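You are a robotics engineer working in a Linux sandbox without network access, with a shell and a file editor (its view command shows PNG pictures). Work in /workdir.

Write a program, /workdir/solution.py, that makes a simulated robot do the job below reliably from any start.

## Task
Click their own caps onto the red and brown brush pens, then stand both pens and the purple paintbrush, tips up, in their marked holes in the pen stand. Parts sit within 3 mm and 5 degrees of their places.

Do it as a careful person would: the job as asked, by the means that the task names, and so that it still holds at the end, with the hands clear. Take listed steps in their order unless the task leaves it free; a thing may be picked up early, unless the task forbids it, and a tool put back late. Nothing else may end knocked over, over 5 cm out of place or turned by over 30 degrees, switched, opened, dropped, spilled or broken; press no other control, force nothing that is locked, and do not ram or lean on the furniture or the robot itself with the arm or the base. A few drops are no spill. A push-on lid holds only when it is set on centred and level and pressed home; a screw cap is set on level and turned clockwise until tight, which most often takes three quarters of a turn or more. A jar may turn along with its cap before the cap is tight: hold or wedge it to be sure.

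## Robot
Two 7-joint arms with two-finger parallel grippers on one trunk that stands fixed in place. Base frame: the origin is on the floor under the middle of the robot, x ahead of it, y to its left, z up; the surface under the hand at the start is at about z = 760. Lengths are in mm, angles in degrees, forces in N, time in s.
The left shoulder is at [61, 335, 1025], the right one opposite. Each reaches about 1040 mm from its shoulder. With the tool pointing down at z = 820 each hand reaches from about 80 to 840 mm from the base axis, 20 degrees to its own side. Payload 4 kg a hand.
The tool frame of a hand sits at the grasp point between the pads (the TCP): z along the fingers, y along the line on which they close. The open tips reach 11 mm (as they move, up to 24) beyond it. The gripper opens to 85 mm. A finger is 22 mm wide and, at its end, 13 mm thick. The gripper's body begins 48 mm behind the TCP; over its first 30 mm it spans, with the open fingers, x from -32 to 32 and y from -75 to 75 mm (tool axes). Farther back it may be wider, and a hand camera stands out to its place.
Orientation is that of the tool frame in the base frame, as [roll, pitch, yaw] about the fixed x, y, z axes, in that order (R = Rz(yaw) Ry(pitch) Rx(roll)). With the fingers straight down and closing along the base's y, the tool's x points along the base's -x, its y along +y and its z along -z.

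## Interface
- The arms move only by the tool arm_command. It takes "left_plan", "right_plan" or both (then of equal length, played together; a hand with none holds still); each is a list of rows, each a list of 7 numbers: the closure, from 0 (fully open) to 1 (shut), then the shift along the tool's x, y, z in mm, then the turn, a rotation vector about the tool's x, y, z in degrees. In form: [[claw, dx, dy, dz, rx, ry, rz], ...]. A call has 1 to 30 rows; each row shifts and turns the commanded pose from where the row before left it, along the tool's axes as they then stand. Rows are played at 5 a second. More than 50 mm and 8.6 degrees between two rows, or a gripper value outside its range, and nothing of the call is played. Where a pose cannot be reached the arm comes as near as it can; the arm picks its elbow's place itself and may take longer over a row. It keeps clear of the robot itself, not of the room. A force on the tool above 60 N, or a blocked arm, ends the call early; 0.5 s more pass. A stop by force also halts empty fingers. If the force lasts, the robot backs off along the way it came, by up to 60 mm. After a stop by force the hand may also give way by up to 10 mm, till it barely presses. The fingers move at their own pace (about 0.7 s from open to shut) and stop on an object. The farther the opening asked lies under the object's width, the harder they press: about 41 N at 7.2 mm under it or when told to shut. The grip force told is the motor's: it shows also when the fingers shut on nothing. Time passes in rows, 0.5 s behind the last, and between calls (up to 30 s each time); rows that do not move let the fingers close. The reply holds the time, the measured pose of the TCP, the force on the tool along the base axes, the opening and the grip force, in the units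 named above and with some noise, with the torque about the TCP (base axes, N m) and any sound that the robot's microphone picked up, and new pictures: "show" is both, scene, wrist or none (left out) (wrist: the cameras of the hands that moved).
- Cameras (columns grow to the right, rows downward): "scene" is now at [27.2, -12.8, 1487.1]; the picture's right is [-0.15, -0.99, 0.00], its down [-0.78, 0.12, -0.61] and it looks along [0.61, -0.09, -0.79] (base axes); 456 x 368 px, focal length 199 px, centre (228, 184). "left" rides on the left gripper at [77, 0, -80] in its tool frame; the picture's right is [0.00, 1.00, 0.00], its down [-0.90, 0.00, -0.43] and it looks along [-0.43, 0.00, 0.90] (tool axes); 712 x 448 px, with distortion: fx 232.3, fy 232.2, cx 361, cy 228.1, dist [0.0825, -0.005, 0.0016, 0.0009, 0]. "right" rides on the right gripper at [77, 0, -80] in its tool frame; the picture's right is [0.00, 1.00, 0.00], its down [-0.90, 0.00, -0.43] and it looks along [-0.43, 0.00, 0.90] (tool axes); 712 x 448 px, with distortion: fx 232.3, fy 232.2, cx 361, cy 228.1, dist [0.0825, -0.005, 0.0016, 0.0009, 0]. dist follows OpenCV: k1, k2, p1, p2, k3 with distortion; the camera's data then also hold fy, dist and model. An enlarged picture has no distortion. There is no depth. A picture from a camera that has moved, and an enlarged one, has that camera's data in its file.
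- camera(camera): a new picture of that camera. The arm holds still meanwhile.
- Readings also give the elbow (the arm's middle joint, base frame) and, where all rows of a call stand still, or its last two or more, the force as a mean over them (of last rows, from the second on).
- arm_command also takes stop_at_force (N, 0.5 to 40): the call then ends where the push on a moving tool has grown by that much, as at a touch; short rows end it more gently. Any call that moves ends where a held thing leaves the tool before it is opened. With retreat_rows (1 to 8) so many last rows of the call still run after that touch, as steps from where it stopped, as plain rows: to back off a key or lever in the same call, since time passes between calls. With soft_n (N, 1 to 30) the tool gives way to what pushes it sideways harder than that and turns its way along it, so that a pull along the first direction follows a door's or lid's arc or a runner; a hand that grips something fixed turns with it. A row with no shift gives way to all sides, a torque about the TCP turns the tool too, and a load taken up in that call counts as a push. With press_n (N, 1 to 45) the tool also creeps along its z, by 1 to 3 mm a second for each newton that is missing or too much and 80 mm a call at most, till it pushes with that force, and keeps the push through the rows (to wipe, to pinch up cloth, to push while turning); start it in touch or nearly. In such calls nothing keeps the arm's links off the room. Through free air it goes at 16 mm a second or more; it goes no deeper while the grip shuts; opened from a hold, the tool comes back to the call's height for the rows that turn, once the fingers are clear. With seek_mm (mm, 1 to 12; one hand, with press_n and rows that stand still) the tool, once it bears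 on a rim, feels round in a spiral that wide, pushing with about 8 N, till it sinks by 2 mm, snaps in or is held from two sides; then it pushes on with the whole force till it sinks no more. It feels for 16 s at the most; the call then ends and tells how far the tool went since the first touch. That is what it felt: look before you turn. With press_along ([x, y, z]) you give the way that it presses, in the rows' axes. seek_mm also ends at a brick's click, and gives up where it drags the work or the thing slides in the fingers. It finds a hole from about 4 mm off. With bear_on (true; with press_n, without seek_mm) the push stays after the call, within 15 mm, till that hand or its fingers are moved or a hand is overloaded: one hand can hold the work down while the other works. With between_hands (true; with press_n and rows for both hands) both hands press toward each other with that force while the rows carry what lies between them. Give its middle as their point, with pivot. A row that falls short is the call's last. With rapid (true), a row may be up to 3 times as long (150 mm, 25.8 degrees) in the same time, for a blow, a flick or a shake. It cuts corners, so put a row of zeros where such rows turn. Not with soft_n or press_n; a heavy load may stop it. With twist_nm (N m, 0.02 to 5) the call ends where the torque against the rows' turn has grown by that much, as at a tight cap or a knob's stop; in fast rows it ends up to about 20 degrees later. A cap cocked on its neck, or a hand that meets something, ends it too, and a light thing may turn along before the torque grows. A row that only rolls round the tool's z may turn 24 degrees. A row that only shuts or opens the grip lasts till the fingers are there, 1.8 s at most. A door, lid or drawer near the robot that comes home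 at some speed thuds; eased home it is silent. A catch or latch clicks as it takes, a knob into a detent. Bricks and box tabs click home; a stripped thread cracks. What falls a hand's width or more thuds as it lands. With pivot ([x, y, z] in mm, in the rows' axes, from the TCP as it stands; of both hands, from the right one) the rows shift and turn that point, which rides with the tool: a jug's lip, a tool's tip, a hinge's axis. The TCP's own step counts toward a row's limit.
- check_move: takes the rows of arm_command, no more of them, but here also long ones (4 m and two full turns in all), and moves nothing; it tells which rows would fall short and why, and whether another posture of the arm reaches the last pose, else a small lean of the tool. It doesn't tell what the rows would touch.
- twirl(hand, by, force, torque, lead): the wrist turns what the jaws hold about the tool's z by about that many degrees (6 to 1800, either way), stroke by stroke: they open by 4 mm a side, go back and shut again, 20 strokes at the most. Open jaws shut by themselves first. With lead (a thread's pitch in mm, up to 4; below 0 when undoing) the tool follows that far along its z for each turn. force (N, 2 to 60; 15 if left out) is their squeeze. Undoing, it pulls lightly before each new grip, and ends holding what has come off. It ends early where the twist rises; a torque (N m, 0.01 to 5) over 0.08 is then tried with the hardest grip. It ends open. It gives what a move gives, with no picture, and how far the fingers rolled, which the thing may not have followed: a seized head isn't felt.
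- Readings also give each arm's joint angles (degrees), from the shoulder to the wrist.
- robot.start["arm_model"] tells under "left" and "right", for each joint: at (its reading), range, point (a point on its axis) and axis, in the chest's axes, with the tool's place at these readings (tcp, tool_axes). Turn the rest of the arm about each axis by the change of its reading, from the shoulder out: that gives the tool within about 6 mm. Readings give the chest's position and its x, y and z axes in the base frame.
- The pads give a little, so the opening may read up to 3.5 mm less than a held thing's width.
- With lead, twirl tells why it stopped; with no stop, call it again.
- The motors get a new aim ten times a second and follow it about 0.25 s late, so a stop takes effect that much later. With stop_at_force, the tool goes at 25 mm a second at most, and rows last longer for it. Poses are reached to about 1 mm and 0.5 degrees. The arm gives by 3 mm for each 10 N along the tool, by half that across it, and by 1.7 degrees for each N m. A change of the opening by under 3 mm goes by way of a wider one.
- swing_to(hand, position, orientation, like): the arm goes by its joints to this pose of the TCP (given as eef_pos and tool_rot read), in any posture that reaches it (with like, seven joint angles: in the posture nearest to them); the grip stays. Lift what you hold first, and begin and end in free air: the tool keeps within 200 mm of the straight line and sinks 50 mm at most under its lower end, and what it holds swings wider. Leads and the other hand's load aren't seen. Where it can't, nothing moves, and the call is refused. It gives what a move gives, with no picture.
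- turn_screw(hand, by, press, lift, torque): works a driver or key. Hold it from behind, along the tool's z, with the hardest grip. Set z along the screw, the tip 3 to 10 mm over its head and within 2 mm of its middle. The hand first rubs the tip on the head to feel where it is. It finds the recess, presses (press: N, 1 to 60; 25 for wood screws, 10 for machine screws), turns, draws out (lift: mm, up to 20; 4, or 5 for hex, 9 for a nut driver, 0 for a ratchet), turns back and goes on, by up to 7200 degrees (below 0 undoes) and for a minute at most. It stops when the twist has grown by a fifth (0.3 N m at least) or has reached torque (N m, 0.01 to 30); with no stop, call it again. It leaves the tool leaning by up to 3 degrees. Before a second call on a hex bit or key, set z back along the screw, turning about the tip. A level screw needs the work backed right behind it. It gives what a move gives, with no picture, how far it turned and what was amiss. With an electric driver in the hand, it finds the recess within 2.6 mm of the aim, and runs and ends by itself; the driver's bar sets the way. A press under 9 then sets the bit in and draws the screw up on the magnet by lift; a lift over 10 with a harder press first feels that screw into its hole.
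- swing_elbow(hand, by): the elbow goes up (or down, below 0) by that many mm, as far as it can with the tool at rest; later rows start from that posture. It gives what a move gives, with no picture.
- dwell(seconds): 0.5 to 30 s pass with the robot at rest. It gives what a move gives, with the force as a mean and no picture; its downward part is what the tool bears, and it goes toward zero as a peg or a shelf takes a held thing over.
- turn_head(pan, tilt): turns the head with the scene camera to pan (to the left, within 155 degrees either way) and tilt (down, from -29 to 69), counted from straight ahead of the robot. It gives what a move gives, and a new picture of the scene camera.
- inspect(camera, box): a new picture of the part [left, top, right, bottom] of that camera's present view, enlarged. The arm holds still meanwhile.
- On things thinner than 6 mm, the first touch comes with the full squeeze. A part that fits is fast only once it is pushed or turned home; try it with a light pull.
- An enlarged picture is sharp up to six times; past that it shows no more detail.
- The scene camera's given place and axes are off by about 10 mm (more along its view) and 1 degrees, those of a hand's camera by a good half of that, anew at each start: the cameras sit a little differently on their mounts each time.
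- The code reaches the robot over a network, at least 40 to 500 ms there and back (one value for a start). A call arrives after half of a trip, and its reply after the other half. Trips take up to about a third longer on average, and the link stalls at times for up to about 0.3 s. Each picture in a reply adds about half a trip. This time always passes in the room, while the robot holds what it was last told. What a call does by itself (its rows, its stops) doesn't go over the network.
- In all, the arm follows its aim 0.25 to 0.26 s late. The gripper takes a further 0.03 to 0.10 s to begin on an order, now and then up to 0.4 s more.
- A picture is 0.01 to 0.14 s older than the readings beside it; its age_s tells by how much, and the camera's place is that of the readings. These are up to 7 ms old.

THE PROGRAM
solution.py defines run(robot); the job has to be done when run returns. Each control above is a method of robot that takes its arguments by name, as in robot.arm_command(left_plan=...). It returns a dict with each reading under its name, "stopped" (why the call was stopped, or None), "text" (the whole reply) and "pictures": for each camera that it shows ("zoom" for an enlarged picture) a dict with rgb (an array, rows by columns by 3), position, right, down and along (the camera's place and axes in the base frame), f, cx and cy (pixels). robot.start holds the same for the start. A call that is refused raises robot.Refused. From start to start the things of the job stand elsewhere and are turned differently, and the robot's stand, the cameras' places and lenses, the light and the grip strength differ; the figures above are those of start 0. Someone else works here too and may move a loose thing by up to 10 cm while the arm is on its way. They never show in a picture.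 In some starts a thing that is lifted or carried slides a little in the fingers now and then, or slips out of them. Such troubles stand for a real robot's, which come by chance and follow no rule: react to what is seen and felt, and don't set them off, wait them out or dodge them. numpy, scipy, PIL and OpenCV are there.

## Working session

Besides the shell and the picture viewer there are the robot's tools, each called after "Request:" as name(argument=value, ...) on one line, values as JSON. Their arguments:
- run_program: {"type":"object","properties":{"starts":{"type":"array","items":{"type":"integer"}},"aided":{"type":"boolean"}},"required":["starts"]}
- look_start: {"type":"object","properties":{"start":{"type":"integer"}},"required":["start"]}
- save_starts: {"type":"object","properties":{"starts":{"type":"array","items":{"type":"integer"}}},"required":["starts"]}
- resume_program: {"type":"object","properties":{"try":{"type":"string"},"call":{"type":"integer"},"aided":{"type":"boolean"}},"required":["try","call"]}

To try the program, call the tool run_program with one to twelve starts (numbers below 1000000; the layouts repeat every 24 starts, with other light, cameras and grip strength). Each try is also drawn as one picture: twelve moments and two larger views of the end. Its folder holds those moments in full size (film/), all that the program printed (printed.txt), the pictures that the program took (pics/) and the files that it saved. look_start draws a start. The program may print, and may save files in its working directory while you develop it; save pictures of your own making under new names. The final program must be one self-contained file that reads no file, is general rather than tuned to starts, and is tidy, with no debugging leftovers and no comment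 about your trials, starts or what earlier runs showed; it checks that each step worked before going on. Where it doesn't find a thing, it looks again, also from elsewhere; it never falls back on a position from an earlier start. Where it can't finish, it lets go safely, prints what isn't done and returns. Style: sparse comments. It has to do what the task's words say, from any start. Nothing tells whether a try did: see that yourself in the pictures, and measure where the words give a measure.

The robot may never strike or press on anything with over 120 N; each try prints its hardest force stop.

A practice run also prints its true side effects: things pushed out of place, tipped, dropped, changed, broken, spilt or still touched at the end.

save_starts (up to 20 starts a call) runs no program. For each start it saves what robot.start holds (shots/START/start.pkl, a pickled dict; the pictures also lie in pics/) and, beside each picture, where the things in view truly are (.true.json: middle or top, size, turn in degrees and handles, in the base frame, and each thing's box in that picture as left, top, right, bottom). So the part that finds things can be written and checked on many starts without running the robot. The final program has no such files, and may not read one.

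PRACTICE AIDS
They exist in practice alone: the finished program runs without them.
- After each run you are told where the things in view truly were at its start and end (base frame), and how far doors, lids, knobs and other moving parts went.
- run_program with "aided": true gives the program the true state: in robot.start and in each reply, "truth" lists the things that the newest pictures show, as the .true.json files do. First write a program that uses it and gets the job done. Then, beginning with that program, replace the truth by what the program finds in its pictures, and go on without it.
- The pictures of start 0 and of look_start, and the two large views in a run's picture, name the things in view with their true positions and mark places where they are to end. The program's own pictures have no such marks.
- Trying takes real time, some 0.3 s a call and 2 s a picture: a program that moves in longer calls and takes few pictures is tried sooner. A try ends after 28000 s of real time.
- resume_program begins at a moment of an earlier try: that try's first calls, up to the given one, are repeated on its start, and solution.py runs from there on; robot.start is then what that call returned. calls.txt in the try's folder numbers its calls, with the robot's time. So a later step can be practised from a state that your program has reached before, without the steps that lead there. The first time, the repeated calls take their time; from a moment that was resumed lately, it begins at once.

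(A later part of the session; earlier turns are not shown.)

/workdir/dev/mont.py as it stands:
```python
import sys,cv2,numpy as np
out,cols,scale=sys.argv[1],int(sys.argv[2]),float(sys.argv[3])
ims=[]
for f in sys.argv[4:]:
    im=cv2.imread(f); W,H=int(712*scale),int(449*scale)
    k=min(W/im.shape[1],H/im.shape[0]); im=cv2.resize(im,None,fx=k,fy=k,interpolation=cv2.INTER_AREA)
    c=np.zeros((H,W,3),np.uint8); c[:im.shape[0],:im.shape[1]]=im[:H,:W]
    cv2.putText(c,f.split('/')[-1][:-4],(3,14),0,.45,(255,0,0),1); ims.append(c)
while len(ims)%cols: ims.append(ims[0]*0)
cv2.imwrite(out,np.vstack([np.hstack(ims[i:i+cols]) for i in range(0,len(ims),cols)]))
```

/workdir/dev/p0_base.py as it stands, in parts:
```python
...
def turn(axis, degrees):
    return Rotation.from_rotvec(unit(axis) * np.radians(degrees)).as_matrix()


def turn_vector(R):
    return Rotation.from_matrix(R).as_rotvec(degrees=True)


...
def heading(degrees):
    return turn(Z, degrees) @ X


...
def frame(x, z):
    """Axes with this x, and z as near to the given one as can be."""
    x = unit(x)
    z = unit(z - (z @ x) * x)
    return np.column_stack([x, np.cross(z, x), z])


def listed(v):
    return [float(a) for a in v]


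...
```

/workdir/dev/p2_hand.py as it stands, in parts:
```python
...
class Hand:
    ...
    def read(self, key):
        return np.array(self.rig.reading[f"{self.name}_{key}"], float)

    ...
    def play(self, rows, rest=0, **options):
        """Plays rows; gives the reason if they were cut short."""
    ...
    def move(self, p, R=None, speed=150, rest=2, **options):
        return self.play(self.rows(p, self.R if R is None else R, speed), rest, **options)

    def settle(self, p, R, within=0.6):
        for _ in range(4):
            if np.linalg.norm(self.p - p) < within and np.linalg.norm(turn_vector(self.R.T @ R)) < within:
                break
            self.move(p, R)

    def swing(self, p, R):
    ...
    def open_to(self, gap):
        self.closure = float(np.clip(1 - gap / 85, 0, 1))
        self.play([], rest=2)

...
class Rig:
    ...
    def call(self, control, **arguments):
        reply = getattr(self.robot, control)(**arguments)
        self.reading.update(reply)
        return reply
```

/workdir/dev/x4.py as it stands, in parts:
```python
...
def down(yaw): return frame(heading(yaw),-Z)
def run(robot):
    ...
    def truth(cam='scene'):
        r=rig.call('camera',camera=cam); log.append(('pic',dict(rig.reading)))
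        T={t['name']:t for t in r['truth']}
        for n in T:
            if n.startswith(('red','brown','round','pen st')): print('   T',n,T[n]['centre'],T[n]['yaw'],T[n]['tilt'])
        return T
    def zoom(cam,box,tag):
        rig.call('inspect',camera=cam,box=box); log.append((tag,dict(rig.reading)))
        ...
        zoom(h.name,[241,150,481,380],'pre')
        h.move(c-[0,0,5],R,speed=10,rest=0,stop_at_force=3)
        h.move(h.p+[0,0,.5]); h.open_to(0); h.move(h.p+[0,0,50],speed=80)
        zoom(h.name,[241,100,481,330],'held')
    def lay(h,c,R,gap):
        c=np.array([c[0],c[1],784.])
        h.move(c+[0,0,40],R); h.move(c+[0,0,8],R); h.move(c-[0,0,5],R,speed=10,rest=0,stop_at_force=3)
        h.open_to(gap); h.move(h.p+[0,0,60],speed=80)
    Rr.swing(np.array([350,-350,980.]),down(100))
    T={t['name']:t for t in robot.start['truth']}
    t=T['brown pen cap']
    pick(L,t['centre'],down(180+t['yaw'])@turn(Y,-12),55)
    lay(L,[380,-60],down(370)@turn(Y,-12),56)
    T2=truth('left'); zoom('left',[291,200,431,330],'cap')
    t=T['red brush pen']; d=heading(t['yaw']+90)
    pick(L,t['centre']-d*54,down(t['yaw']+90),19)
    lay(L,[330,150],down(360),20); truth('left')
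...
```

Request:
run_program(starts=[3], aided=true)

```text
start 3: the program ran to its end; ended at 127 s after 78 calls; force stops 0; side effects: pen brown is still touched; pen brown/cap is still touched; picture: runs/007_start3/film.png
truly, at the start (base frame, mm): red brush pen middle [511.0, 137.0, 765.0], turned -156.0 degrees; brown brush pen middle [512.0, 84.0, 765.0], turned -153.0 degrees; round paintbrush middle [545.0, -67.0, 770.0], turned -69.0 degrees; red pen cap middle [696.0, 64.0, 766.0], turned 17.0 degrees; brown pen cap middle [677.0, 54.0, 767.0], turned 25.0 degrees; stained paper towel middle [613.0, 198.0, 764.0]; black brush pen middle [587.0, 349.0, 766.0], turned -94.0 degrees; blue brush pen middle [581.0, 379.0, 766.0], turned -94.0 degrees; black pen cap middle [637.0, 347.0, 767.0], turned -94.0 degrees; green brush pen middle [587.0, 407.0, 766.0], turned -91.0 degrees; pen stand middle [400.0, -290.0, 781.0], turned -90.0 degrees; blue pen cap middle [631.0, 378.0, 767.0], turned -94.0 degrees; set square middle [763.0, 207.0, 785.0], turned -87.0 degrees; yellow brush pen middle [581.0, 439.0, 766.0], turned -92.0 degrees; sketchbook middle [599.0, 22.0, 764.0], turned -89.0 degrees; green pen cap middle [637.0, 408.0, 767.0], turned -91.0 degrees
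truly, at the end (base frame, mm): red brush pen middle [382.0, 150.0, 765.0], turned -90.0 degrees; brown brush pen middle [333.0, 11.0, 840.0], turned 105.0 degrees; round paintbrush middle [545.0, -67.0, 770.0], turned -69.0 degrees; red pen cap middle [696.0, 64.0, 766.0], turned 17.0 degrees; brown pen cap middle [423.0, 37.0, 839.0], turned -84.0 degrees; sketchbook middle [599.0, 22.0, 764.0], turned -89.0 degrees; stained paper towel middle [613.0, 198.0, 764.0]; sketchbook cover middle [603.0, -189.0, 764.0], turned to -0.0 degrees (shut 180.0, open 0.0); ochre ink pencil middle [703.0, -77.0, 764.0], turned 3.0 degrees; black ink pencil middle [740.0, -1.0, 768.0], turned 0.0 degrees; brown ink pencil middle [749.0, 0.0, 768.0], turned 0.0 degrees; pen stand middle [400.0, -290.0, 781.0], turned -90.0 degrees; green ink pencil middle [767.0, 0.0, 768.0], turned 0.0 degrees; lime ink pencil middle [776.0, 1.0, 768.0], turned 0.0 degrees; teal ink pencil middle [785.0, -1.0, 768.0], turned 180.0 degrees; black brush pen middle [587.0, 349.0, 766.0], turned -94.0 degrees
truly, parts that move: sketchbook cover turns from 180 (shut) to 0 (open) degrees: -0 at the start, -0 to -0 on the way, -0 at the end
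 gap 26.4 0.0 [  22   39  -28  109   28   39 -146] []
arm_c r 103.7 [377.2 -50.1 783.8] F [0.1 0.4 0.2] gap 26.4 0.2 [  24   41  -26  110   29   36 -148] ["stopped in row 10 (right hand): the force on the tool changed by as much as was asked; the commanded pose now lies on the row's line, as far along as "]
arm_c r 104.9 [377.3 -50.  783.8] F [-0.4  0.5 -0.2] gap 26.4 0.1 [  24   41  -26  110   29   36 -148] []
arm_c r 106.1 [377.4 -50.  784.3] F [-0.4 -1.   0. ] gap 12.7 34.0 [  24   41  -26  110   29   36 -148] []
arm_c r 107.9 [377.9 -49.2 832.9] F [-0.2  0.2  0.2] gap 12.7 33.9 [  22   36  -29  107   24   44 -144] []
arm_c l 111.4 [313.   19.7 866.5] F [ 0.8  0.3 -0.3] gap 10.1 33.5 [-17  46 -64 145 -21 -24 -18] ['left hand out of reach, approached as far as the arm can: row 12 (row 12: joint 4 at its end (1 is at the shoulder); short by 5.0 mm and 2.0 degrees)']
arm_c r 115.1 [437.4  27.4 870.1] F [ 1.  -0.5  0. ] gap 12.7 33.8 [  -2   46  -33  103  -38   38 -155] []
arm_c l 117.0 [326.   22.8 854.3] F [ 0.1  0.9 -0.1] gap 10.1 33.8 [-23  69 -82 145 -50 -43  17] []
arm_c l 118.3 [324.9  23.1 853.5] F [ 0.2  0.3 -0.9] gap 10.1 34.1 [-23  72 -84 145 -53 -46  21] []
arm_c l 119.6 [324.8  23.1 853.5] F [-0.4 -0.1 -0.5] gap 10.1 34.4 [-23  72 -84 145 -53 -46  21] []
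arm_c l 120.9 [325.6  23.  853.4] F [-0.8 -0.1  0.1] gap 10.1 34.1 [-22  71 -84 145 -53 -46  21] []
arm_c r 122.2 [434.1  26.9 852.6] F [0.4 0.2 0. ] gap 12.7 34.5 [  -3   48  -33  104  -38   35 -153] []
arm_c r 123.4 [435.   27.  851.4] F [-0.5 -0.2 -0.3] gap 12.7 33.9 [  -3   48  -33  104  -38   35 -152] []
arm_c r 124.6 [434.3  27.  851.4] F [ 0.4 -0.5  0.6] gap 12.7 33.5 [  -2   48  -33  104  -38   35 -153] []
arm_c r 125.8 [435.1  26.7 851.6] F [-0.2  0.   0.5] gap 12.7 33.9 [  -3   48  -33  104  -39   34 -152] []
   T red brush pen [382.0, 150.0, 765.0] -90.0 90
   T brown brush pen [333.0, 11.0, 840.0] 105.0 90
   T round paintbrush [545.0, -67.0, 770.0] -69.0 85
   T red pen cap [696.0, 64.0, 766.0] 17.0 90
   T brown pen cap [423.0, 37.0, 840.0] -84.0 89
   T brown ink pencil [749.0, 0.0, 768.0] 0.0 90
   T pen stand [400.0, -290.0, 781.0] -90.0 0
   T red brush pen [382.0, 150.0, 765.0] -90.0 90
   T brown brush pen [333.0, 11.0, 840.0] 105.0 90
   T round paintbrush [545.0, -67.0, 770.0] -69.0 85
   T red pen cap [696.0, 64.0, 766.0] 17.0 90
   T brown pen cap [423.0, 37.0, 840.0] -84.0 89
   T brown ink pencil [749.0, 0.0, 768.0] 0.0 90
   T pen stand [400.0, -290.0, 781.0] -90.0 0
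```

```bash
cd /workdir; cut -c1-170 runs/007_start3/printed.txt | head -64; P=runs/007_start3/pics; ls $P | grep png | tr '\n' ' '; python3 dev/mont.py m.png 3 0.7 $(ls $P/*zoom.png)
```

```text
swing r 4.6 [ 350.8 -349.9  979.5] F [1.  0.4 0. ] gap 85.3 0.0 [-73  17 -83 116  19  63  81] []
swing l 7.3 [677.3  54.2 843.7] F [-0.6  0.2 -0.2] gap 85.3 0.1 [ 18  58 -25  56  34  65 110] []
arm_c l 8.8 [677.1  54.2 843.9] F [-0.1 -0.1  0.3] gap 55.3 0.1 [ 18  58 -25  56  34  65 110] []
arm_c l 10.2 [677.5  54.1 799. ] F [ 0.1 -0.5  0.1] gap 55.3 0.1 [ 19  61 -24  59  36  60 108] []
arm_c l 11.4 [677.7  53.8 800.2] F [-0.7 -0.4  0.2] gap 55.3 0.1 [ 19  61 -24  58  35  61 108] []
arm_c l 12.6 [676.4  53.9 800.3] F [0.1 0.  0.5] gap 55.3 0.0 [ 18  60 -24  59  35  60 108] []
arm_c l 13.9 [676.3  54.  800.2] F [ 0.1 -0.7 -0.1] gap 55.3 0.2 [ 18  60 -24  59  35  60 108] []
arm_c l 15.1 [677.2  53.5 800.2] F [-0.2 -0.5  1.5] gap 55.3 0.1 [ 19  61 -24  58  35  61 108] []
arm_c l 18.5 [677.9  53.8 781.7] F [-0.1  0.2 -0.1] gap 55.3 0.2 [ 19  62 -23  59  36  59 108] ["stopped in row 11 (left hand): the force on the tool changed by as much a
arm_c l 19.7 [677.9  53.8 781.7] F [-0.4  0.4  0.1] gap 55.3 0.1 [ 19  62 -23  59  36  59 108] []
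arm_c l 21.4 [677.5  53.4 783.6] F [-0.1 -0.7  2.8] gap 45.2 33.2 [ 19  62 -23  59  36  59 108] []
arm_c l 23.2 [677.2  53.6 829.8] F [ 0.  -0.8  0.4] gap 45.2 33.8 [ 19  58 -24  58  35  63 110] []
arm_c l 28.9 [380.2 -61.4 825.8] F [0.  0.4 0.5] gap 45.2 34.0 [ 46  45   3  84 -14  60 -46] []
arm_c l 30.3 [379.8 -60.  791.4] F [-0.1  0.4  1. ] gap 45.2 33.6 [ 46  47   2  86 -14  54 -46] []
arm_c l 32.4 [379.8 -58.8 783.7] F [-1.   0.8  0.9] gap 45.2 33.6 [ 46  48   2  86 -14  54 -45] ["stopped in row 7 (left hand): the force on the tool changed by as much a
arm_c l 33.6 [379.7 -58.8 783.7] F [-0.7  0.3  0. ] gap 56.7 0.0 [ 46  48   2  86 -14  54 -45] []
arm_c l 35.4 [380.5 -60.  843.7] F [0.3 0.3 0.1] gap 56.7 0.0 [ 46  43   3  83 -13  62 -46] []
   T red brush pen [511.0, 137.0, 765.0] -156.0 90
   T brown brush pen [512.0, 84.0, 765.0] -153.0 90
   T round paintbrush [545.0, -67.0, 770.0] -69.0 85
   T red pen cap [696.0, 64.0, 766.0] 17.0 90
   T brown pen cap [380.0, -59.0, 767.0] -170.0 90
   T pen stand [400.0, -290.0, 781.0] -90.0 0
   T brown ink pencil [749.0, 0.0, 768.0] 0.0 90
swing l 39.7 [488.9 186.6 843.5] F [-0.1  1.1  0.4] gap 56.7 0.0 [ -9  42 -44 101  36  52  16] []
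arm_c l 41.1 [488.9 185.8 843.4] F [ 0.  -0.2  0.7] gap 18.9 0.2 [ -9  42 -44 101  36  52  16] []
arm_c l 42.5 [488.7 187.9 800.3] F [0.1 1.  0. ] gap 18.9 0.0 [ -8  45 -40 103  39  46  13] []
arm_c l 43.8 [489.9 186.  800.2] F [ 0.8 -0.3 -1. ] gap 18.9 0.0 [ -7  45 -40 103  39  47  13] []
arm_c l 45.0 [489.5 186.7 800.3] F [1.4 0.7 0.2] gap 18.9 0.1 [ -7  45 -40 103  39  46  14] []
arm_c l 46.2 [488.4 185.3 800.6] F [ 0.2 -0.5  0.2] gap 18.9 0.0 [ -7  45 -40 103  39  47  13] []
arm_c l 47.4 [489.4 186.5 799.2] F [-0.2  0.3  0.2] gap 18.9 0.0 [ -7  46 -40 103  39  47  13] []
arm_c l 50.4 [489.1 186.3 784.2] F [-0.6 -0.2  0.6] gap 18.9 0.1 [ -7  47 -40 103  42  45  11] ["stopped in row 11 (left hand): the force on the tool changed by as much a
arm_c l 51.6 [489.4 185.2 784.3] F [-0.7  0.3 -0.5] gap 18.9 0.0 [ -7  47 -40 103  42  45  11] []
arm_c l 52.8 [489.4 185.2 784.4] F [-0.5  0.   0. ] gap 10.2 34.2 [ -7  47 -40 103  42  45  11] []
arm_c l 54.6 [488.9 186.5 834.5] F [ 1.2  0.1 -0.5] gap 10.2 34.2 [ -9  43 -44 101  37  51  15] []
arm_c l 57.7 [329.7 149.6 824.3] F [-0.1 -0.8 -0.1] gap 10.2 34.0 [ 14  27 -26 126  21  31 -55] []
arm_c l 59.1 [330.9 150.3 792.1] F [-0.5 -1.  -0.5] gap 10.2 34.2 [ 19  31 -20 128  26  25 -60] []
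arm_c l 60.9 [329.5 150.2 784.2] F [0.5 0.4 0.6] gap 10.2 33.8 [ 20  32 -19 128  27  23 -61] ["stopped in row 6 (left hand): the force on the tool changed by as much as w
arm_c l 62.1 [329.5 150.2 784.2] F [ 0.6 -0.2  0.6] gap 19.8 0.0 [ 20  32 -19 128  27  23 -61] []
arm_c l 63.9 [331.2 150.6 844. ] F [-0.4  0.2  0. ] gap 19.8 0.1 [ 13  24 -27 125  19  35 -53] []
   T red brush pen [382.0, 150.0, 765.0] -90.0 90
   T brown brush pen [512.0, 84.0, 765.0] -153.0 90
   T round paintbrush [545.0, -67.0, 770.0] -69.0 85
   T red pen cap [696.0, 64.0, 766.0] 17.0 90
   T brown pen cap [380.0, -59.0, 767.0] -170.0 90
   T pen stand [400.0, -290.0, 781.0] -90.0 0
swing l 68.0 [510.4  88.  843.7] F [ 0.2  0.  -0.1] gap 19.8 0.1 [  5  47 -41  88  34  58   7] []
arm_c l 69.5 [510.3  88.  843.9] F [-0.3 -0.2 -0.5] gap 18.7 0.0 [  5  47 -41  88  34  58   8] []
arm_c l 70.9 [512.3  88.3 800.5] F [1.  0.7 0.1] gap 18.7 0.0 [  6  51 -40  90  38  53   5] []
arm_c l 72.1 [509.2  88.7 800.2] F [1.1 0.1 1.1] gap 18.7 0.0 [  5  50 -40  91  38  53   5] []
arm_c l 73.3 [509.   87.7 798.8] F [ 0.5  0.1 -0.1] gap 18.7 0.0 [  5  50 -39  91  38  53   5] []
arm_c l 74.6 [509.9  87.5 800. ] F [-0.1 -0.5 -0.2] gap 18.7 0.2 [  6  51 -39  90  38  53   5] []
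arm_c l 77.5 [508.2  88.1 784.2] F [-0.3 -0.2  0.9] gap 18.7 0.0 [  6  52 -38  92  39  51   4] ["stopped in row 11 (left hand): the force on the tool changed by as much a
arm_c l 78.8 [508.3  87.1 784.5] F [-0.6  0.1 -0.5] gap 18.7 0.0 [  6  52 -38  92  39  51   4] []
arm_c l 80.0 [508.3  87.1 784.6] F [0.7 0.9 1.1] gap 10.1 34.0 [  6  52 -38  92  39  51   4] []
arm_c l 81.8 [508.7  86.3 835.8] F [ 0.8  0.7 -0.3] gap 10.1 34.1 [  5  47 -41  89  35  57   7] []
swing r 94.1 [378.8 -49.6 843.7] F [-0.1 -0.1  0. ] gap 85.3 0.0 [  20   35  -31  106   24   46 -143] []
arm_c r 95.7 [378.9 -49.3 843.9] F [-1.3  0.1 -0.5] gap 26.4 0.0 [  20   35  -30  106   24   46 -144] []
arm_c r 97.2 [377.6 -49.9 801.8] F [-0.2 -0.6  0.2] gap 26.4 0.0 [  22   39  -28  109   28   38 -147] []
arm_c r 98.4 [379.  -47.6 798.8] F [-0.1  0.   0.3] gap 26.4 0.1 [  23   40  -27  108   28   39 -148] []
arm_c r 99.6 [378.4 -49.7 799.7] F [ 0.5 -0.4  0. ] gap 26.4 0.1 [  22   39  -28  109   28   38 -147] []
arm_c r 100.8 [378.3 -48.9 800.1] F [-0.4 -0.1  0.8] gap 26.4 0.0 [  22   39  -28  109   28   39 -146] []
arm_c r 103.7 [377.2 -50.1 783.8] F [0.1 0.4 0.2] gap 26.4 0.2 [  24   41  -26  110   29   36 -148] ["stopped in row 10 (right hand): the force on the tool changed by as 
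arm_c r 104.9 [377.3 -50.  783.8] F [-0.4  0.5 -0.2] gap 26.4 0.1 [  24   41  -26  110   29   36 -148] []
000_left.png 000_right.png 000_scene.png 011_zoom.png 017_zoom.png 025_left.png 026_zoom.png 036_zoom.png 042_zoom.png 050_left.png 059_zoom.png 065_zoom.png 074_zoom.png 080_zoom.png 093_left.png 094_right.png 095_zoom.png 096_zoom.png 
```

View /workdir/m.png

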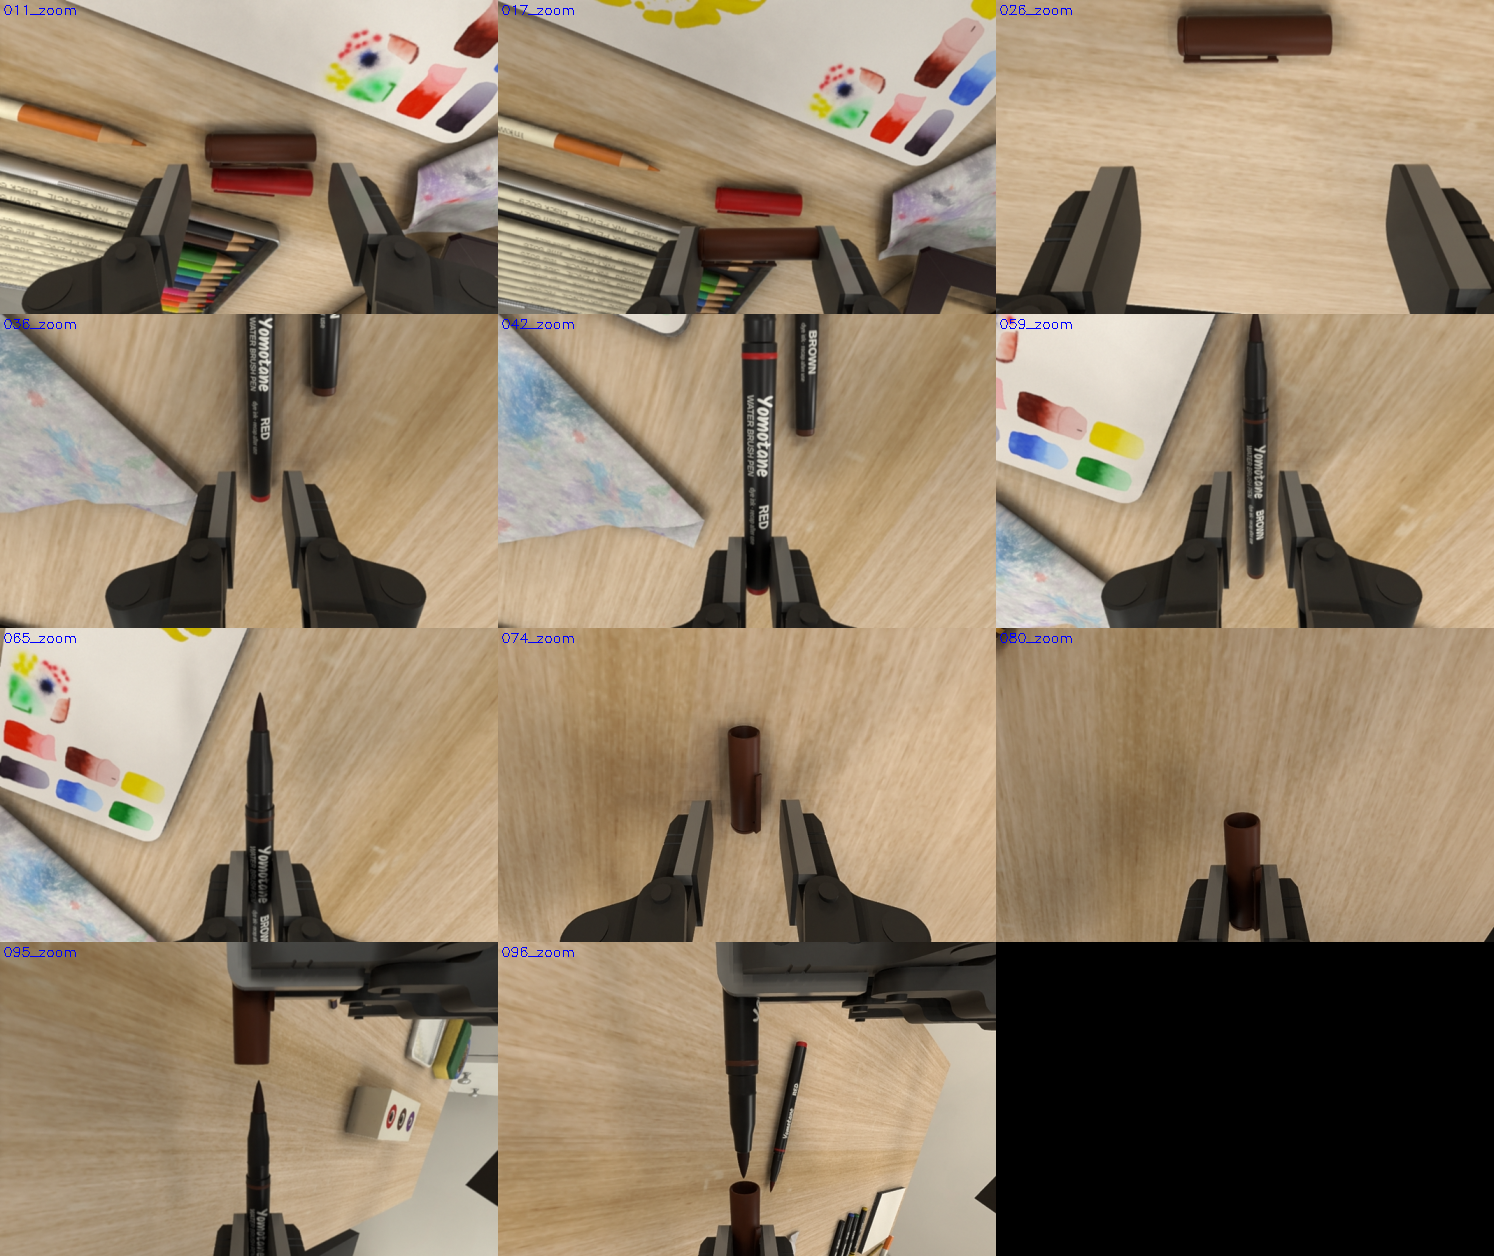

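```bash
cd /workdir; python3 - <<'E'
s=open('dev/x4.py').read()
head=s[:s.index("    Rr.swing(np.array([350,-350")]
open('dev/x4head.py','w').write(head)
open('dev/x5.py','w').write(head+'''
    L.closure=Rr.closure=1.0
    p,R=Rr.p-2.7*Rr.R[:,2],Rr.R
    for k in range(2):
        rig.call('swing_to',hand='right',position=listed(p),orientation=listed(Rotation.from_matrix(R).as_euler('xyz',degrees=True)),like=listed(Rr.read('joint angles')))
        print('err',Rr.p-p,turn_vector(Rr.R.T@R))
    zoom('left',[261,20,461,300],'mate'); zoom('right',[261,20,461,300],'mate')
    a=Rr.R[:,0]; p0=Rr.p
    for d in [10,10,10,4,2,2,2,2,2,2,2,2]:
        Rr.play([[1.,d/2,0,0,0,0,0]]*2,rest=3)
        f=Rr.read('mean force'); print('   travel',(Rr.p-p0)@a,'force',Rr.R.T@f,Rr.R.T@L.read('mean force'))
        if d==4: zoom('left',[261,20,461,300],'mate'); zoom('right',[261,20,461,300],'mate')
        if abs(f@a)>28: break
    zoom('left',[261,20,461,300],'mate'); zoom('right',[261,20,461,300],'mate')
    for d in [-2]*10:
        Rr.play([[1.,d/2,0,0,0,0,0]]*2,rest=3)
        f=Rr.read('mean force'); print('   travel',(Rr.p-p0)@a,'force',Rr.R.T@f,Rr.R.T@L.read('mean force'))
        if f@a>4: break
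    zoom('left',[261,20,461,300],'mate')
    Rr.play([[1.,1,0,0,0,0,0]],rest=3)
    Rr.open_to(40); Rr.move(Rr.p-Rr.R[:,2]*60)
    zoom('left',[261,20,461,300],'capped')
    Rr.swing(np.array([300,-400,900.]),turn(Y,-20)@down(180))
    L.move(np.array([420,50,880.]),down(-30))
    T=truth('left')
    c=np.array(T['pen stand']['centre']); z=heading(-70)
    R=frame(Z,z); top=np.array([c[0],c[1],802+61+12])
    L.move(top-z*18.5+[0,60,20],R); L.settle(top-z*18.5,R)
    truth('right'); zoom('right',[400,100,700,448],'stand')
    L.move(L.p-[0,0,60],speed=12,rest=0,stop_at_force=3)
    truth('right'); zoom('right',[400,100,700,448],'stand')
    L.open_to(30); L.move(L.p-z*50,speed=60)
    truth('right'); zoom('right',[400,100,700,448],'stand')
    pickle.dump(log,open('log.pkl','wb'))
''')
E
cat dev/p0_base.py dev/p1_view.py dev/p2_hand.py dev/x5.py > solution.py; tail -3 runs/007_start3/calls.txt
```

```text
76 126.1 s camera
77 126.3 s inspect
78 126.5 s inspect
```

Request:
resume_program(try="007_start3", call=74, aided=true)

```text
start 3: the program ran to its end; ended at 187 s after 51 calls; force stops 0; side effects: none; picture: runs/008_start3/film.png
truly, at the start (base frame, mm): red brush pen middle [511.0, 137.0, 765.0], turned -156.0 degrees; brown brush pen middle [512.0, 84.0, 765.0], turned -153.0 degrees; round paintbrush middle [545.0, -67.0, 770.0], turned -69.0 degrees; red pen cap middle [696.0, 64.0, 766.0], turned 17.0 degrees; brown pen cap middle [677.0, 54.0, 767.0], turned 25.0 degrees; stained paper towel middle [613.0, 198.0, 764.0]; black brush pen middle [587.0, 349.0, 766.0], turned -94.0 degrees; blue brush pen middle [581.0, 379.0, 766.0], turned -94.0 degrees; black pen cap middle [637.0, 347.0, 767.0], turned -94.0 degrees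; green brush pen middle [587.0, 407.0, 766.0], turned -91.0 degrees; pen stand middle [400.0, -290.0, 781.0], turned -90.0 degrees; blue pen cap middle [631.0, 378.0, 767.0], turned -94.0 degrees; set square middle [763.0, 207.0, 785.0], turned -87.0 degrees; yellow brush pen middle [581.0, 439.0, 766.0], turned -92.0 degrees; sketchbook middle [599.0, 22.0, 764.0], turned -89.0 degrees; green pen cap middle [637.0, 408.0, 767.0], turned -91.0 degrees
truly, at the end (base frame, mm): red brush pen middle [381.0, 150.0, 765.0], turned -90.0 degrees; brown brush pen middle [484.0, -297.0, 765.0], turned -121.0 degrees; round paintbrush middle [545.0, -67.0, 770.0], turned -69.0 degrees; red pen cap middle [696.0, 64.0, 766.0], turned 17.0 degrees; brown pen cap middle [368.0, -61.0, 766.0], turned -170.0 degrees; pen stand middle [397.0, -291.0, 781.0], turned -88.0 degrees; sketchbook cover middle [603.0, -189.0, 764.0], turned to -0.0 degrees (shut 180.0, open 0.0); mixing dish middle [540.0, -415.0, 765.0], turned -86.0 degrees; sketchbook middle [599.0, 22.0, 764.0], turned -89.0 degrees; ochre ink pencil middle [703.0, -77.0, 764.0], turned 3.0 degrees; rinse jar middle [675.0, -385.0, 807.0], turned -90.0 degrees; paint box middle [760.0, -235.0, 766.0], turned -90.0 degrees; sponge middle [550.0, -560.0, 776.0]; black ink pencil middle [740.0, -1.0, 768.0], turned 0.0 degrees; brown ink pencil middle [749.0, 0.0, 768.0], turned 0.0 degrees; green ink pencil middle [767.0, 0.0, 768.0], turned 0.0 degrees
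truly, parts that move: sketchbook cover turns from 180 (shut) to 0 (open) degrees: -0 at the start, -0 to -0 on the way, -0 at the end; paint box lid turns from 0 (shut) to 180 (open) degrees: 180 at the start, 180 to 180 on the way, 180 at the end
s blocked (hand on the other arm); the commanded pose is now the measured one']
arm_c l 175.6 [ 425.3 -119.4  843. ] F [ 0.5  3.9 -2.2] gap 10.5 33.6 [  4  77 -63 132 -11 -69  66] ['stops so far: 2', 'stopped in row 5 (right hand): the arm was blocked (hand on the other arm); the commanded pose is now the measured one']
arm_c l 177.3 [ 429.3 -186.1  827.7] F [ 0.4  4.4 -0.2] gap 10.5 33.9 [  8  88 -59 122  10 -68  64] ['stops so far: 3', 'stopped in row 6 (right hand): the arm was blocked (hand on the other arm); the commanded pose is now the measured one']
arm_c l 178.9 [ 429.9 -231.2  825.7] F [0.8 3.  0.3] gap 10.5 34.0 [  9  93 -59 114  21 -62  61] ['stops so far: 4', 'stopped in row 6 (left hand): the arm was blocked (hand on the other arm); the commanded pose is now the measured one']
arm_c l 180.5 [ 427.3 -245.8  828.5] F [-0.2  2.3 -1.2] gap 10.5 33.5 [ 12  93 -58 112  22 -64  60] ['stops so far: 5', 'stopped in row 5 (left hand): the arm was blocked (hand on the other arm); the commanded pose is now the measured one']
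   T red brush pen [381.0, 150.0, 765.0] -90.0 90
   T brown brush pen [436.0, -263.0, 830.0] 131.0 8
   T round paintbrush [545.0, -67.0, 770.0] -69.0 85
   T red pen cap [696.0, 64.0, 766.0] 17.0 90
   T brown pen cap [368.0, -61.0, 766.0] -170.0 90
   T pen stand [397.0, -291.0, 781.0] -88.0 0
arm_c l 182.1 [ 427.1 -246.3  827.1] F [ 0.7  1.8 -1.1] gap 10.5 33.8 [ 12  94 -58 112  23 -64  60] ['stops so far: 5', "stopped in row 3 (left hand): the force on the tool changed by as much as was asked (hand on the other arm); the commanded pose now lies on the row's "]
   T red brush pen [381.0, 150.0, 765.0] -90.0 90
   T brown brush pen [435.0, -264.0, 829.0] 131.0 8
   T round paintbrush [545.0, -67.0, 770.0] -69.0 85
   T red pen cap [696.0, 64.0, 766.0] 17.0 90
   T brown pen cap [368.0, -61.0, 766.0] -170.0 90
   T pen stand [397.0, -291.0, 781.0] -88.0 0
arm_c l 183.7 [ 432.6 -244.   826.1] F [ 6.7  5.4 -3.1] gap 28.9 0.0 [ 11  94 -58 112  23 -64  60] ['stops so far: 5']
arm_c l 186.3 [ 411.7 -199.3  828. ] F [-0.5 -0.2 -0.7] gap 29.9 0.1 [  8  94 -56 120  26 -68  61] ['stops so far: 5']
   T red brush pen [381.0, 150.0, 765.0] -90.0 90
   T brown brush pen [484.0, -297.0, 765.0] -121.0 90
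   T round paintbrush [545.0, -67.0, 770.0] -69.0 85
   T red pen cap [696.0, 64.0, 766.0] 17.0 90
   T brown pen cap [368.0, -61.0, 766.0] -170.0 90
   T pen stand [397.0, -291.0, 781.0] -88.0 0
   T brown ink pencil [749.0, 0.0, 768.0] 0.0 90
```

```bash
cd /workdir; cut -c1-260 runs/008_start3/printed.txt | grep -v "   T" | head -64; P=runs/008_start3/pics; python3 dev/mont.py m.png 3 0.6 $(ls $P/*zoom.png | head -9)
```

```text
swing r 124.8 [435.1  24.9 864.5] F [ 0.4  1.  -0.1] gap 0.1 27.2 [  -4   47  -34  104  -37   36 -154] []
err [-0.29 -0.35  0.19] [0. 0. 0.]
swing r 125.7 [435.6  25.5 864.4] F [0.4 0.1 0.7] gap 0.1 27.9 [  -3   46  -32  104  -39   37 -153] []
err [0.21 0.25 0.09] [0. 0. 0.]
arm_c r 127.7 [426.1  22.2 865. ] F [-0.8  0.8  0.5] gap 0.1 27.4 [  -3   46  -33  106  -40   36 -152] []
   travel 10.028375782131643 force [ 0.34  0.01 -0.07] [ 0.14 -0.04  0.14]
arm_c r 129.3 [415.8  19.7 863.9] F [0.4 0.4 0.1] gap 0.1 27.6 [  -4   45  -34  108  -41   34 -151] []
   travel 20.629619469743098 force [ 0.17 -0.01  0.19] [-0.08 -0.03  0.26]
arm_c r 131.0 [406.4  17.5 864.4] F [ 0.3 -0.2 -0.7] gap 0.1 27.6 [  -5   45  -35  110  -42   33 -150] []
   travel 30.275421877133557 force [ 0.08 -0.17 -0.13] [-0.04  0.12 -0.18]
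arm_c r 132.6 [403.2  16.  864.3] F [-1.  -0.3  0.2] gap 0.1 28.0 [  -5   45  -35  110  -42   33 -149] []
   travel 33.75616694862535 force [ 0.13  0.24 -0.45] [-0.03 -0.15 -0.07]
arm_c r 134.6 [401.   16.1 864.6] F [-0.3  0.  -1. ] gap 0.1 27.7 [  -5   44  -35  111  -42   33 -149] []
   travel 35.85255673782721 force [ 0.14 -0.23 -0.02] [0.09 0.35 0.01]
arm_c r 136.2 [399.3  15.8 864.4] F [-1.1 -0.4 -0.1] gap 0.1 27.7 [  -5   44  -35  111  -42   32 -149] []
   travel 37.573035185819656 force [ 0.11 -0.07 -0.07] [-0.06 -0.17 -0.  ]
arm_c r 137.8 [397.8  15.8 864.4] F [ 1.6  0.4 -0.4] gap 0.1 27.5 [  -5   44  -35  111  -42   32 -149] []
   travel 39.021224280448585 force [-1.21 -0.4  -0.46] [ 0.99  0.54 -0.13]
arm_c r 139.4 [397.   15.1 864.5] F [ 2.7  0.9 -0.3] gap 0.1 27.5 [  -5   44  -36  112  -43   32 -148] []
   travel 39.97541885759879 force [-3.3  -0.46  0.42] [ 3.38  0.29 -0.3 ]
arm_c r 141.1 [395.4  14.5 864.7] F [ 4.7  1.5 -1. ] gap 0.1 27.5 [  -6   44  -36  112  -43   31 -148] []
   travel 41.675407261730165 force [-5.13 -0.22  0.69] [ 4.81  0.33 -0.87]
arm_c r 142.7 [394.5  13.7 864.4] F [5.4 2.1 0.4] gap 0.1 27.8 [  -6   44  -36  112  -43   31 -148] []
   travel 42.754292257825966 force [-5.84  0.48  0.99] [ 5.83 -0.81 -0.77]
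arm_c r 144.3 [393.5  13.4 864. ] F [ 6.   2.9 -0.2] gap 0.1 27.3 [  -6   44  -36  113  -44   30 -147] []
   travel 43.79999632109121 force [-6.85  0.44  1.27] [ 6.95 -0.28 -0.71]
arm_c r 145.9 [392.7  12.5 864.7] F [ 7.7  3.6 -0.9] gap 0.1 27.2 [  -6   44  -36  113  -44   30 -147] []
   travel 44.803149507484825 force [-8.52  0.41  1.93] [ 8.62 -0.61 -1.95]
arm_c r 147.9 [393.6  13.  865.3] F [ 7.1  3.2 -1.6] gap 0.1 27.4 [  -6   44  -36  113  -44   31 -147] []
   travel 43.80084400355293 force [-7.52 -0.16  1.99] [ 7.5   0.11 -2.18]
arm_c r 149.5 [394.3  13.4 865.3] F [ 5.2  3.5 -0.7] gap 0.1 27.8 [  -6   44  -36  113  -44   31 -148] []
   travel 43.02082205097493 force [-6.39 -0.27  2.22] [ 6.11  0.05 -2.14]
arm_c r 151.2 [395.2  14.  864.5] F [ 5.1  1.5 -0.7] gap 0.1 27.1 [  -6   44  -36  112  -43   31 -148] []
   travel 41.99979680263595 force [-5.36  0.32  1.53] [ 5.03 -0.33 -1.49]
arm_c r 152.8 [396.4  14.5 864.9] F [ 3.1  1.3 -1.8] gap 0.1 27.3 [  -5   44  -36  112  -43   32 -148] []
   travel 40.708900672544594 force [-3.93  0.17  1.66] [ 3.65  0.06 -1.41]
arm_c r 154.4 [397.5  14.9 864.6] F [ 2.   0.9 -0.3] gap 0.1 28.0 [  -5   44  -35  112  -43   32 -148] []
   travel 39.54426575054826 force [-2.38 -0.15  0.53] [ 2.59 -0.32 -0.71]
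arm_c r 156.0 [398.   15.4 864.4] F [0.6 0.4 0. ] gap 0.1 27.6 [  -5   44  -35  111  -43   32 -148] []
   travel 38.932332776249254 force [-1.43  0.11  0.79] [ 1.61  0.13 -0.51]
arm_c r 157.6 [400.4  15.4 864.5] F [ 0.8 -0.5  0.1] gap 0.1 27.5 [  -5   44  -35  111  -43   33 -149] []
   travel 36.61470662845986 force [-0.05  0.04 -0.15] [ 0.04 -0.05  0.15]
arm_c r 159.2 [401.8  16.5 864.8] F [0.6 0.9 0. ] gap 0.1 27.5 [  -5   44  -34  110  -42   33 -149] []
   travel 34.974941652840975 force [ 0.18 -0.01  0.08] [-0.12  0.17  0.14]
arm_c r 160.9 [403.6  16.6 864.6] F [-0.9  1.2  0.1] gap 0.1 27.2 [  -4   44  -34  110  -42   33 -149] []
   travel 33.212111838281395 force [ 0.14  0.14 -0.06] [-0.05  0.03  0.3 ]
arm_c r 162.5 [405.8  17.7 864.7] F [-0.1 -0.6 -0.3] gap 0.1 28.2 [  -4   44  -34  110  -42   33 -149] []
   travel 30.80102653829341 force [ 0.1  -0.19  0.08] [ 0.01 -0.09  0.08]
arm_c r 164.1 [404.7  17.4 864.7] F [ 0.4 -0.1  0. ] gap 0.1 27.3 [  -4   44  -34  110  -42   33 -149] []
arm_c r 165.9 [404.7  17.4 864.7] F [-0.5 -0.6 -0.1] gap 39.7 0.1 [  -4   44  -34  110  -42   33 -149] []
arm_c r 167.3 [416.8 -24.2 907.1] F [ 0.  -0.3 -0.8] gap 39.7 0.1 [  -9   38  -32  108  -40   44 -151] []
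arm_c l 171.1 [418.2  50.9 880.8] F [ 0.   0.6 -0.2] gap 10.5 34.0 [  -3   57  -79   98 -122  -76  122] []
arm_c l 174.0 [426.2 -59.8 862.8] F [-0.1  3.6 -1.4] gap 10.5 34.5 [  0  63 -70 134 -37 -62  68] ['stops so far: 1', 'stopped in row 10 (left hand): the arm was blocked (hand on the other arm); the commanded pose is now the measured one']
arm_c l 175.6 [ 425.3 -119.4  843. ] F [ 0.5  3.9 -2.2] gap 10.5 33.6 [  4  77 -63 132 -11 -69  66] ['stops so far: 2', 'stopped in row 5 (right hand): the arm was blocked (hand on the other arm); the commanded pose is now the measured one']
arm_c l 177.3 [ 429.3 -186.1  827.7] F [ 0.4  4.4 -0.2] gap 10.5 33.9 [  8  88 -59 122  10 -68  64] ['stops so far: 3', 'stopped in row 6 (right hand): the arm was blocked (hand on the other arm); the commanded pose is now the measured one']
arm_c l 178.9 [ 429.9 -231.2  825.7] F [0.8 3.  0.3] gap 10.5 34.0 [  9  93 -59 114  21 -62  61] ['stops so far: 4', 'stopped in row 6 (left hand): the arm was blocked (hand on the other arm); the commanded pose is now the measured one']
arm_c l 180.5 [ 427.3 -245.8  828.5] F [-0.2  2.3 -1.2] gap 10.5 33.5 [ 12  93 -58 112  22 -64  60] ['stops so far: 5', 'stopped in row 5 (left hand): the arm was blocked (hand on the other arm); the commanded pose is now the measured one']
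arm_c l 182.1 [ 427.1 -246.3  827.1] F [ 0.7  1.8 -1.1] gap 10.5 33.8 [ 12  94 -58 112  23 -64  60] ['stops so far: 5', "stopped in row 3 (left hand): the force on the tool changed by as much as was asked (hand on the other arm); the commanded pose now lies on
arm_c l 183.7 [ 432.6 -244.   826.1] F [ 6.7  5.4 -3.1] gap 28.9 0.0 [ 11  94 -58 112  23 -64  60] ['stops so far: 5']
arm_c l 186.3 [ 411.7 -199.3  828. ] F [-0.5 -0.2 -0.7] gap 29.9 0.1 [  8  94 -56 120  26 -68  61] ['stops so far: 5']
```

View /workdir/m.png

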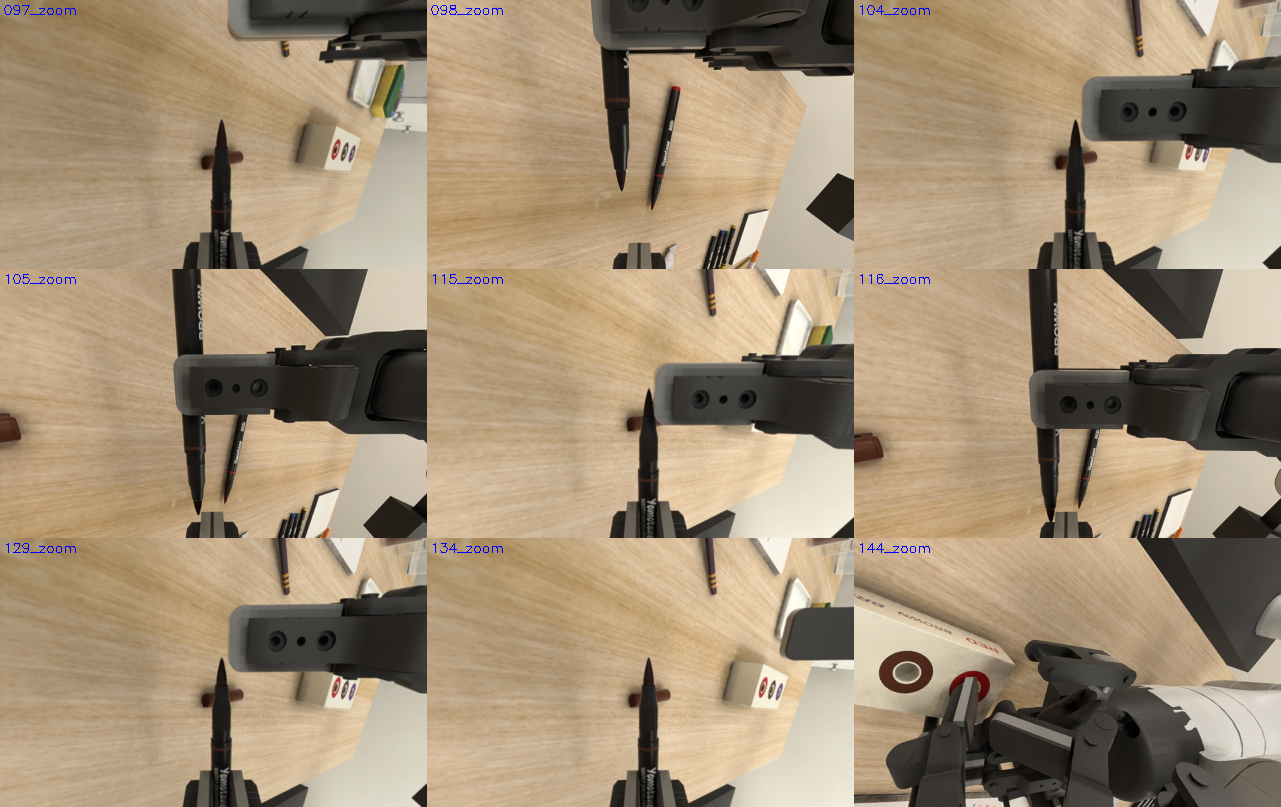

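```bash
cd /workdir; diff <(head -78 runs/007_start3/calls.txt) <(head -78 runs/008_start3/calls.txt) | head -40; head -5 runs/008_start3/calls.txt; ls runs/008_start3 runs/008_start3/film runs/008_start3/pics | tr '\n' ' '
```

```text
3c3
< 3 8.8 s arm_command
---
> 3 8.7 s arm_command
7,78c7,78
< 7 13.9 s arm_command
< 8 15.1 s arm_command
< 9 15.2 s inspect
< 10 18.5 s arm_command
< 11 19.7 s arm_command
< 12 21.4 s arm_command
< 13 23.2 s arm_command
< 14 23.4 s inspect
< 15 28.9 s arm_command
< 16 30.3 s arm_command
< 17 32.4 s arm_command
< 18 33.6 s arm_command
< 19 35.4 s arm_command
< 20 35.5 s camera
< 21 35.7 s inspect
< 22 39.7 s swing_to
< 23 41.1 s arm_command
< 24 42.5 s arm_command
< 25 43.8 s arm_command
< 26 45.0 s arm_command
< 27 46.2 s arm_command
< 28 47.4 s arm_command
< 29 47.5 s inspect
< 30 50.4 s arm_command
< 31 51.6 s arm_command
< 32 52.8 s arm_command
< 33 54.6 s arm_command
< 34 54.7 s inspect
< 35 57.7 s arm_command
< 36 59.1 s arm_command
< 37 60.9 s arm_command
< 38 62.1 s arm_command
< 39 63.9 s arm_command
< 40 64.0 s camera
< 41 68.0 s swing_to
1 4.6 s swing_to
2 7.3 s swing_to
3 8.7 s arm_command
4 10.2 s arm_command
5 11.4 s arm_command
runs/008_start3: calls.txt film film.png log.pkl pics printed.txt solution.py  runs/008_start3/film: 00_0s.png 01_13s.png 02_35s.png 03_46s.png 04_57s.png 05_74s.png 06_93s.png 07_113s.png 08_126s.png 09_141s.png 10_167s.png 11_187s.png  runs/008_start3/pics: 097_zoom.json 097_zoom.png 098_zoom.json 098_zoom.png 104_zoom.json 104_zoom.png 105_zoom.json 105_zoom.png 115_zoom.json 115_zoom.png 116_zoom.json 116_zoom.png 129_zoom.json 129_zoom.png 134_zoom.json 134_zoom.png 136_left.json 136_left.png 143_right.json 143_right.png 144_zoom.json 144_zoom.png 146_right.json 146_right.png 147_zoom.json 147_zoom.png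 150_right.json 150_right.png 151_zoom.json 151_zoom.png 
```

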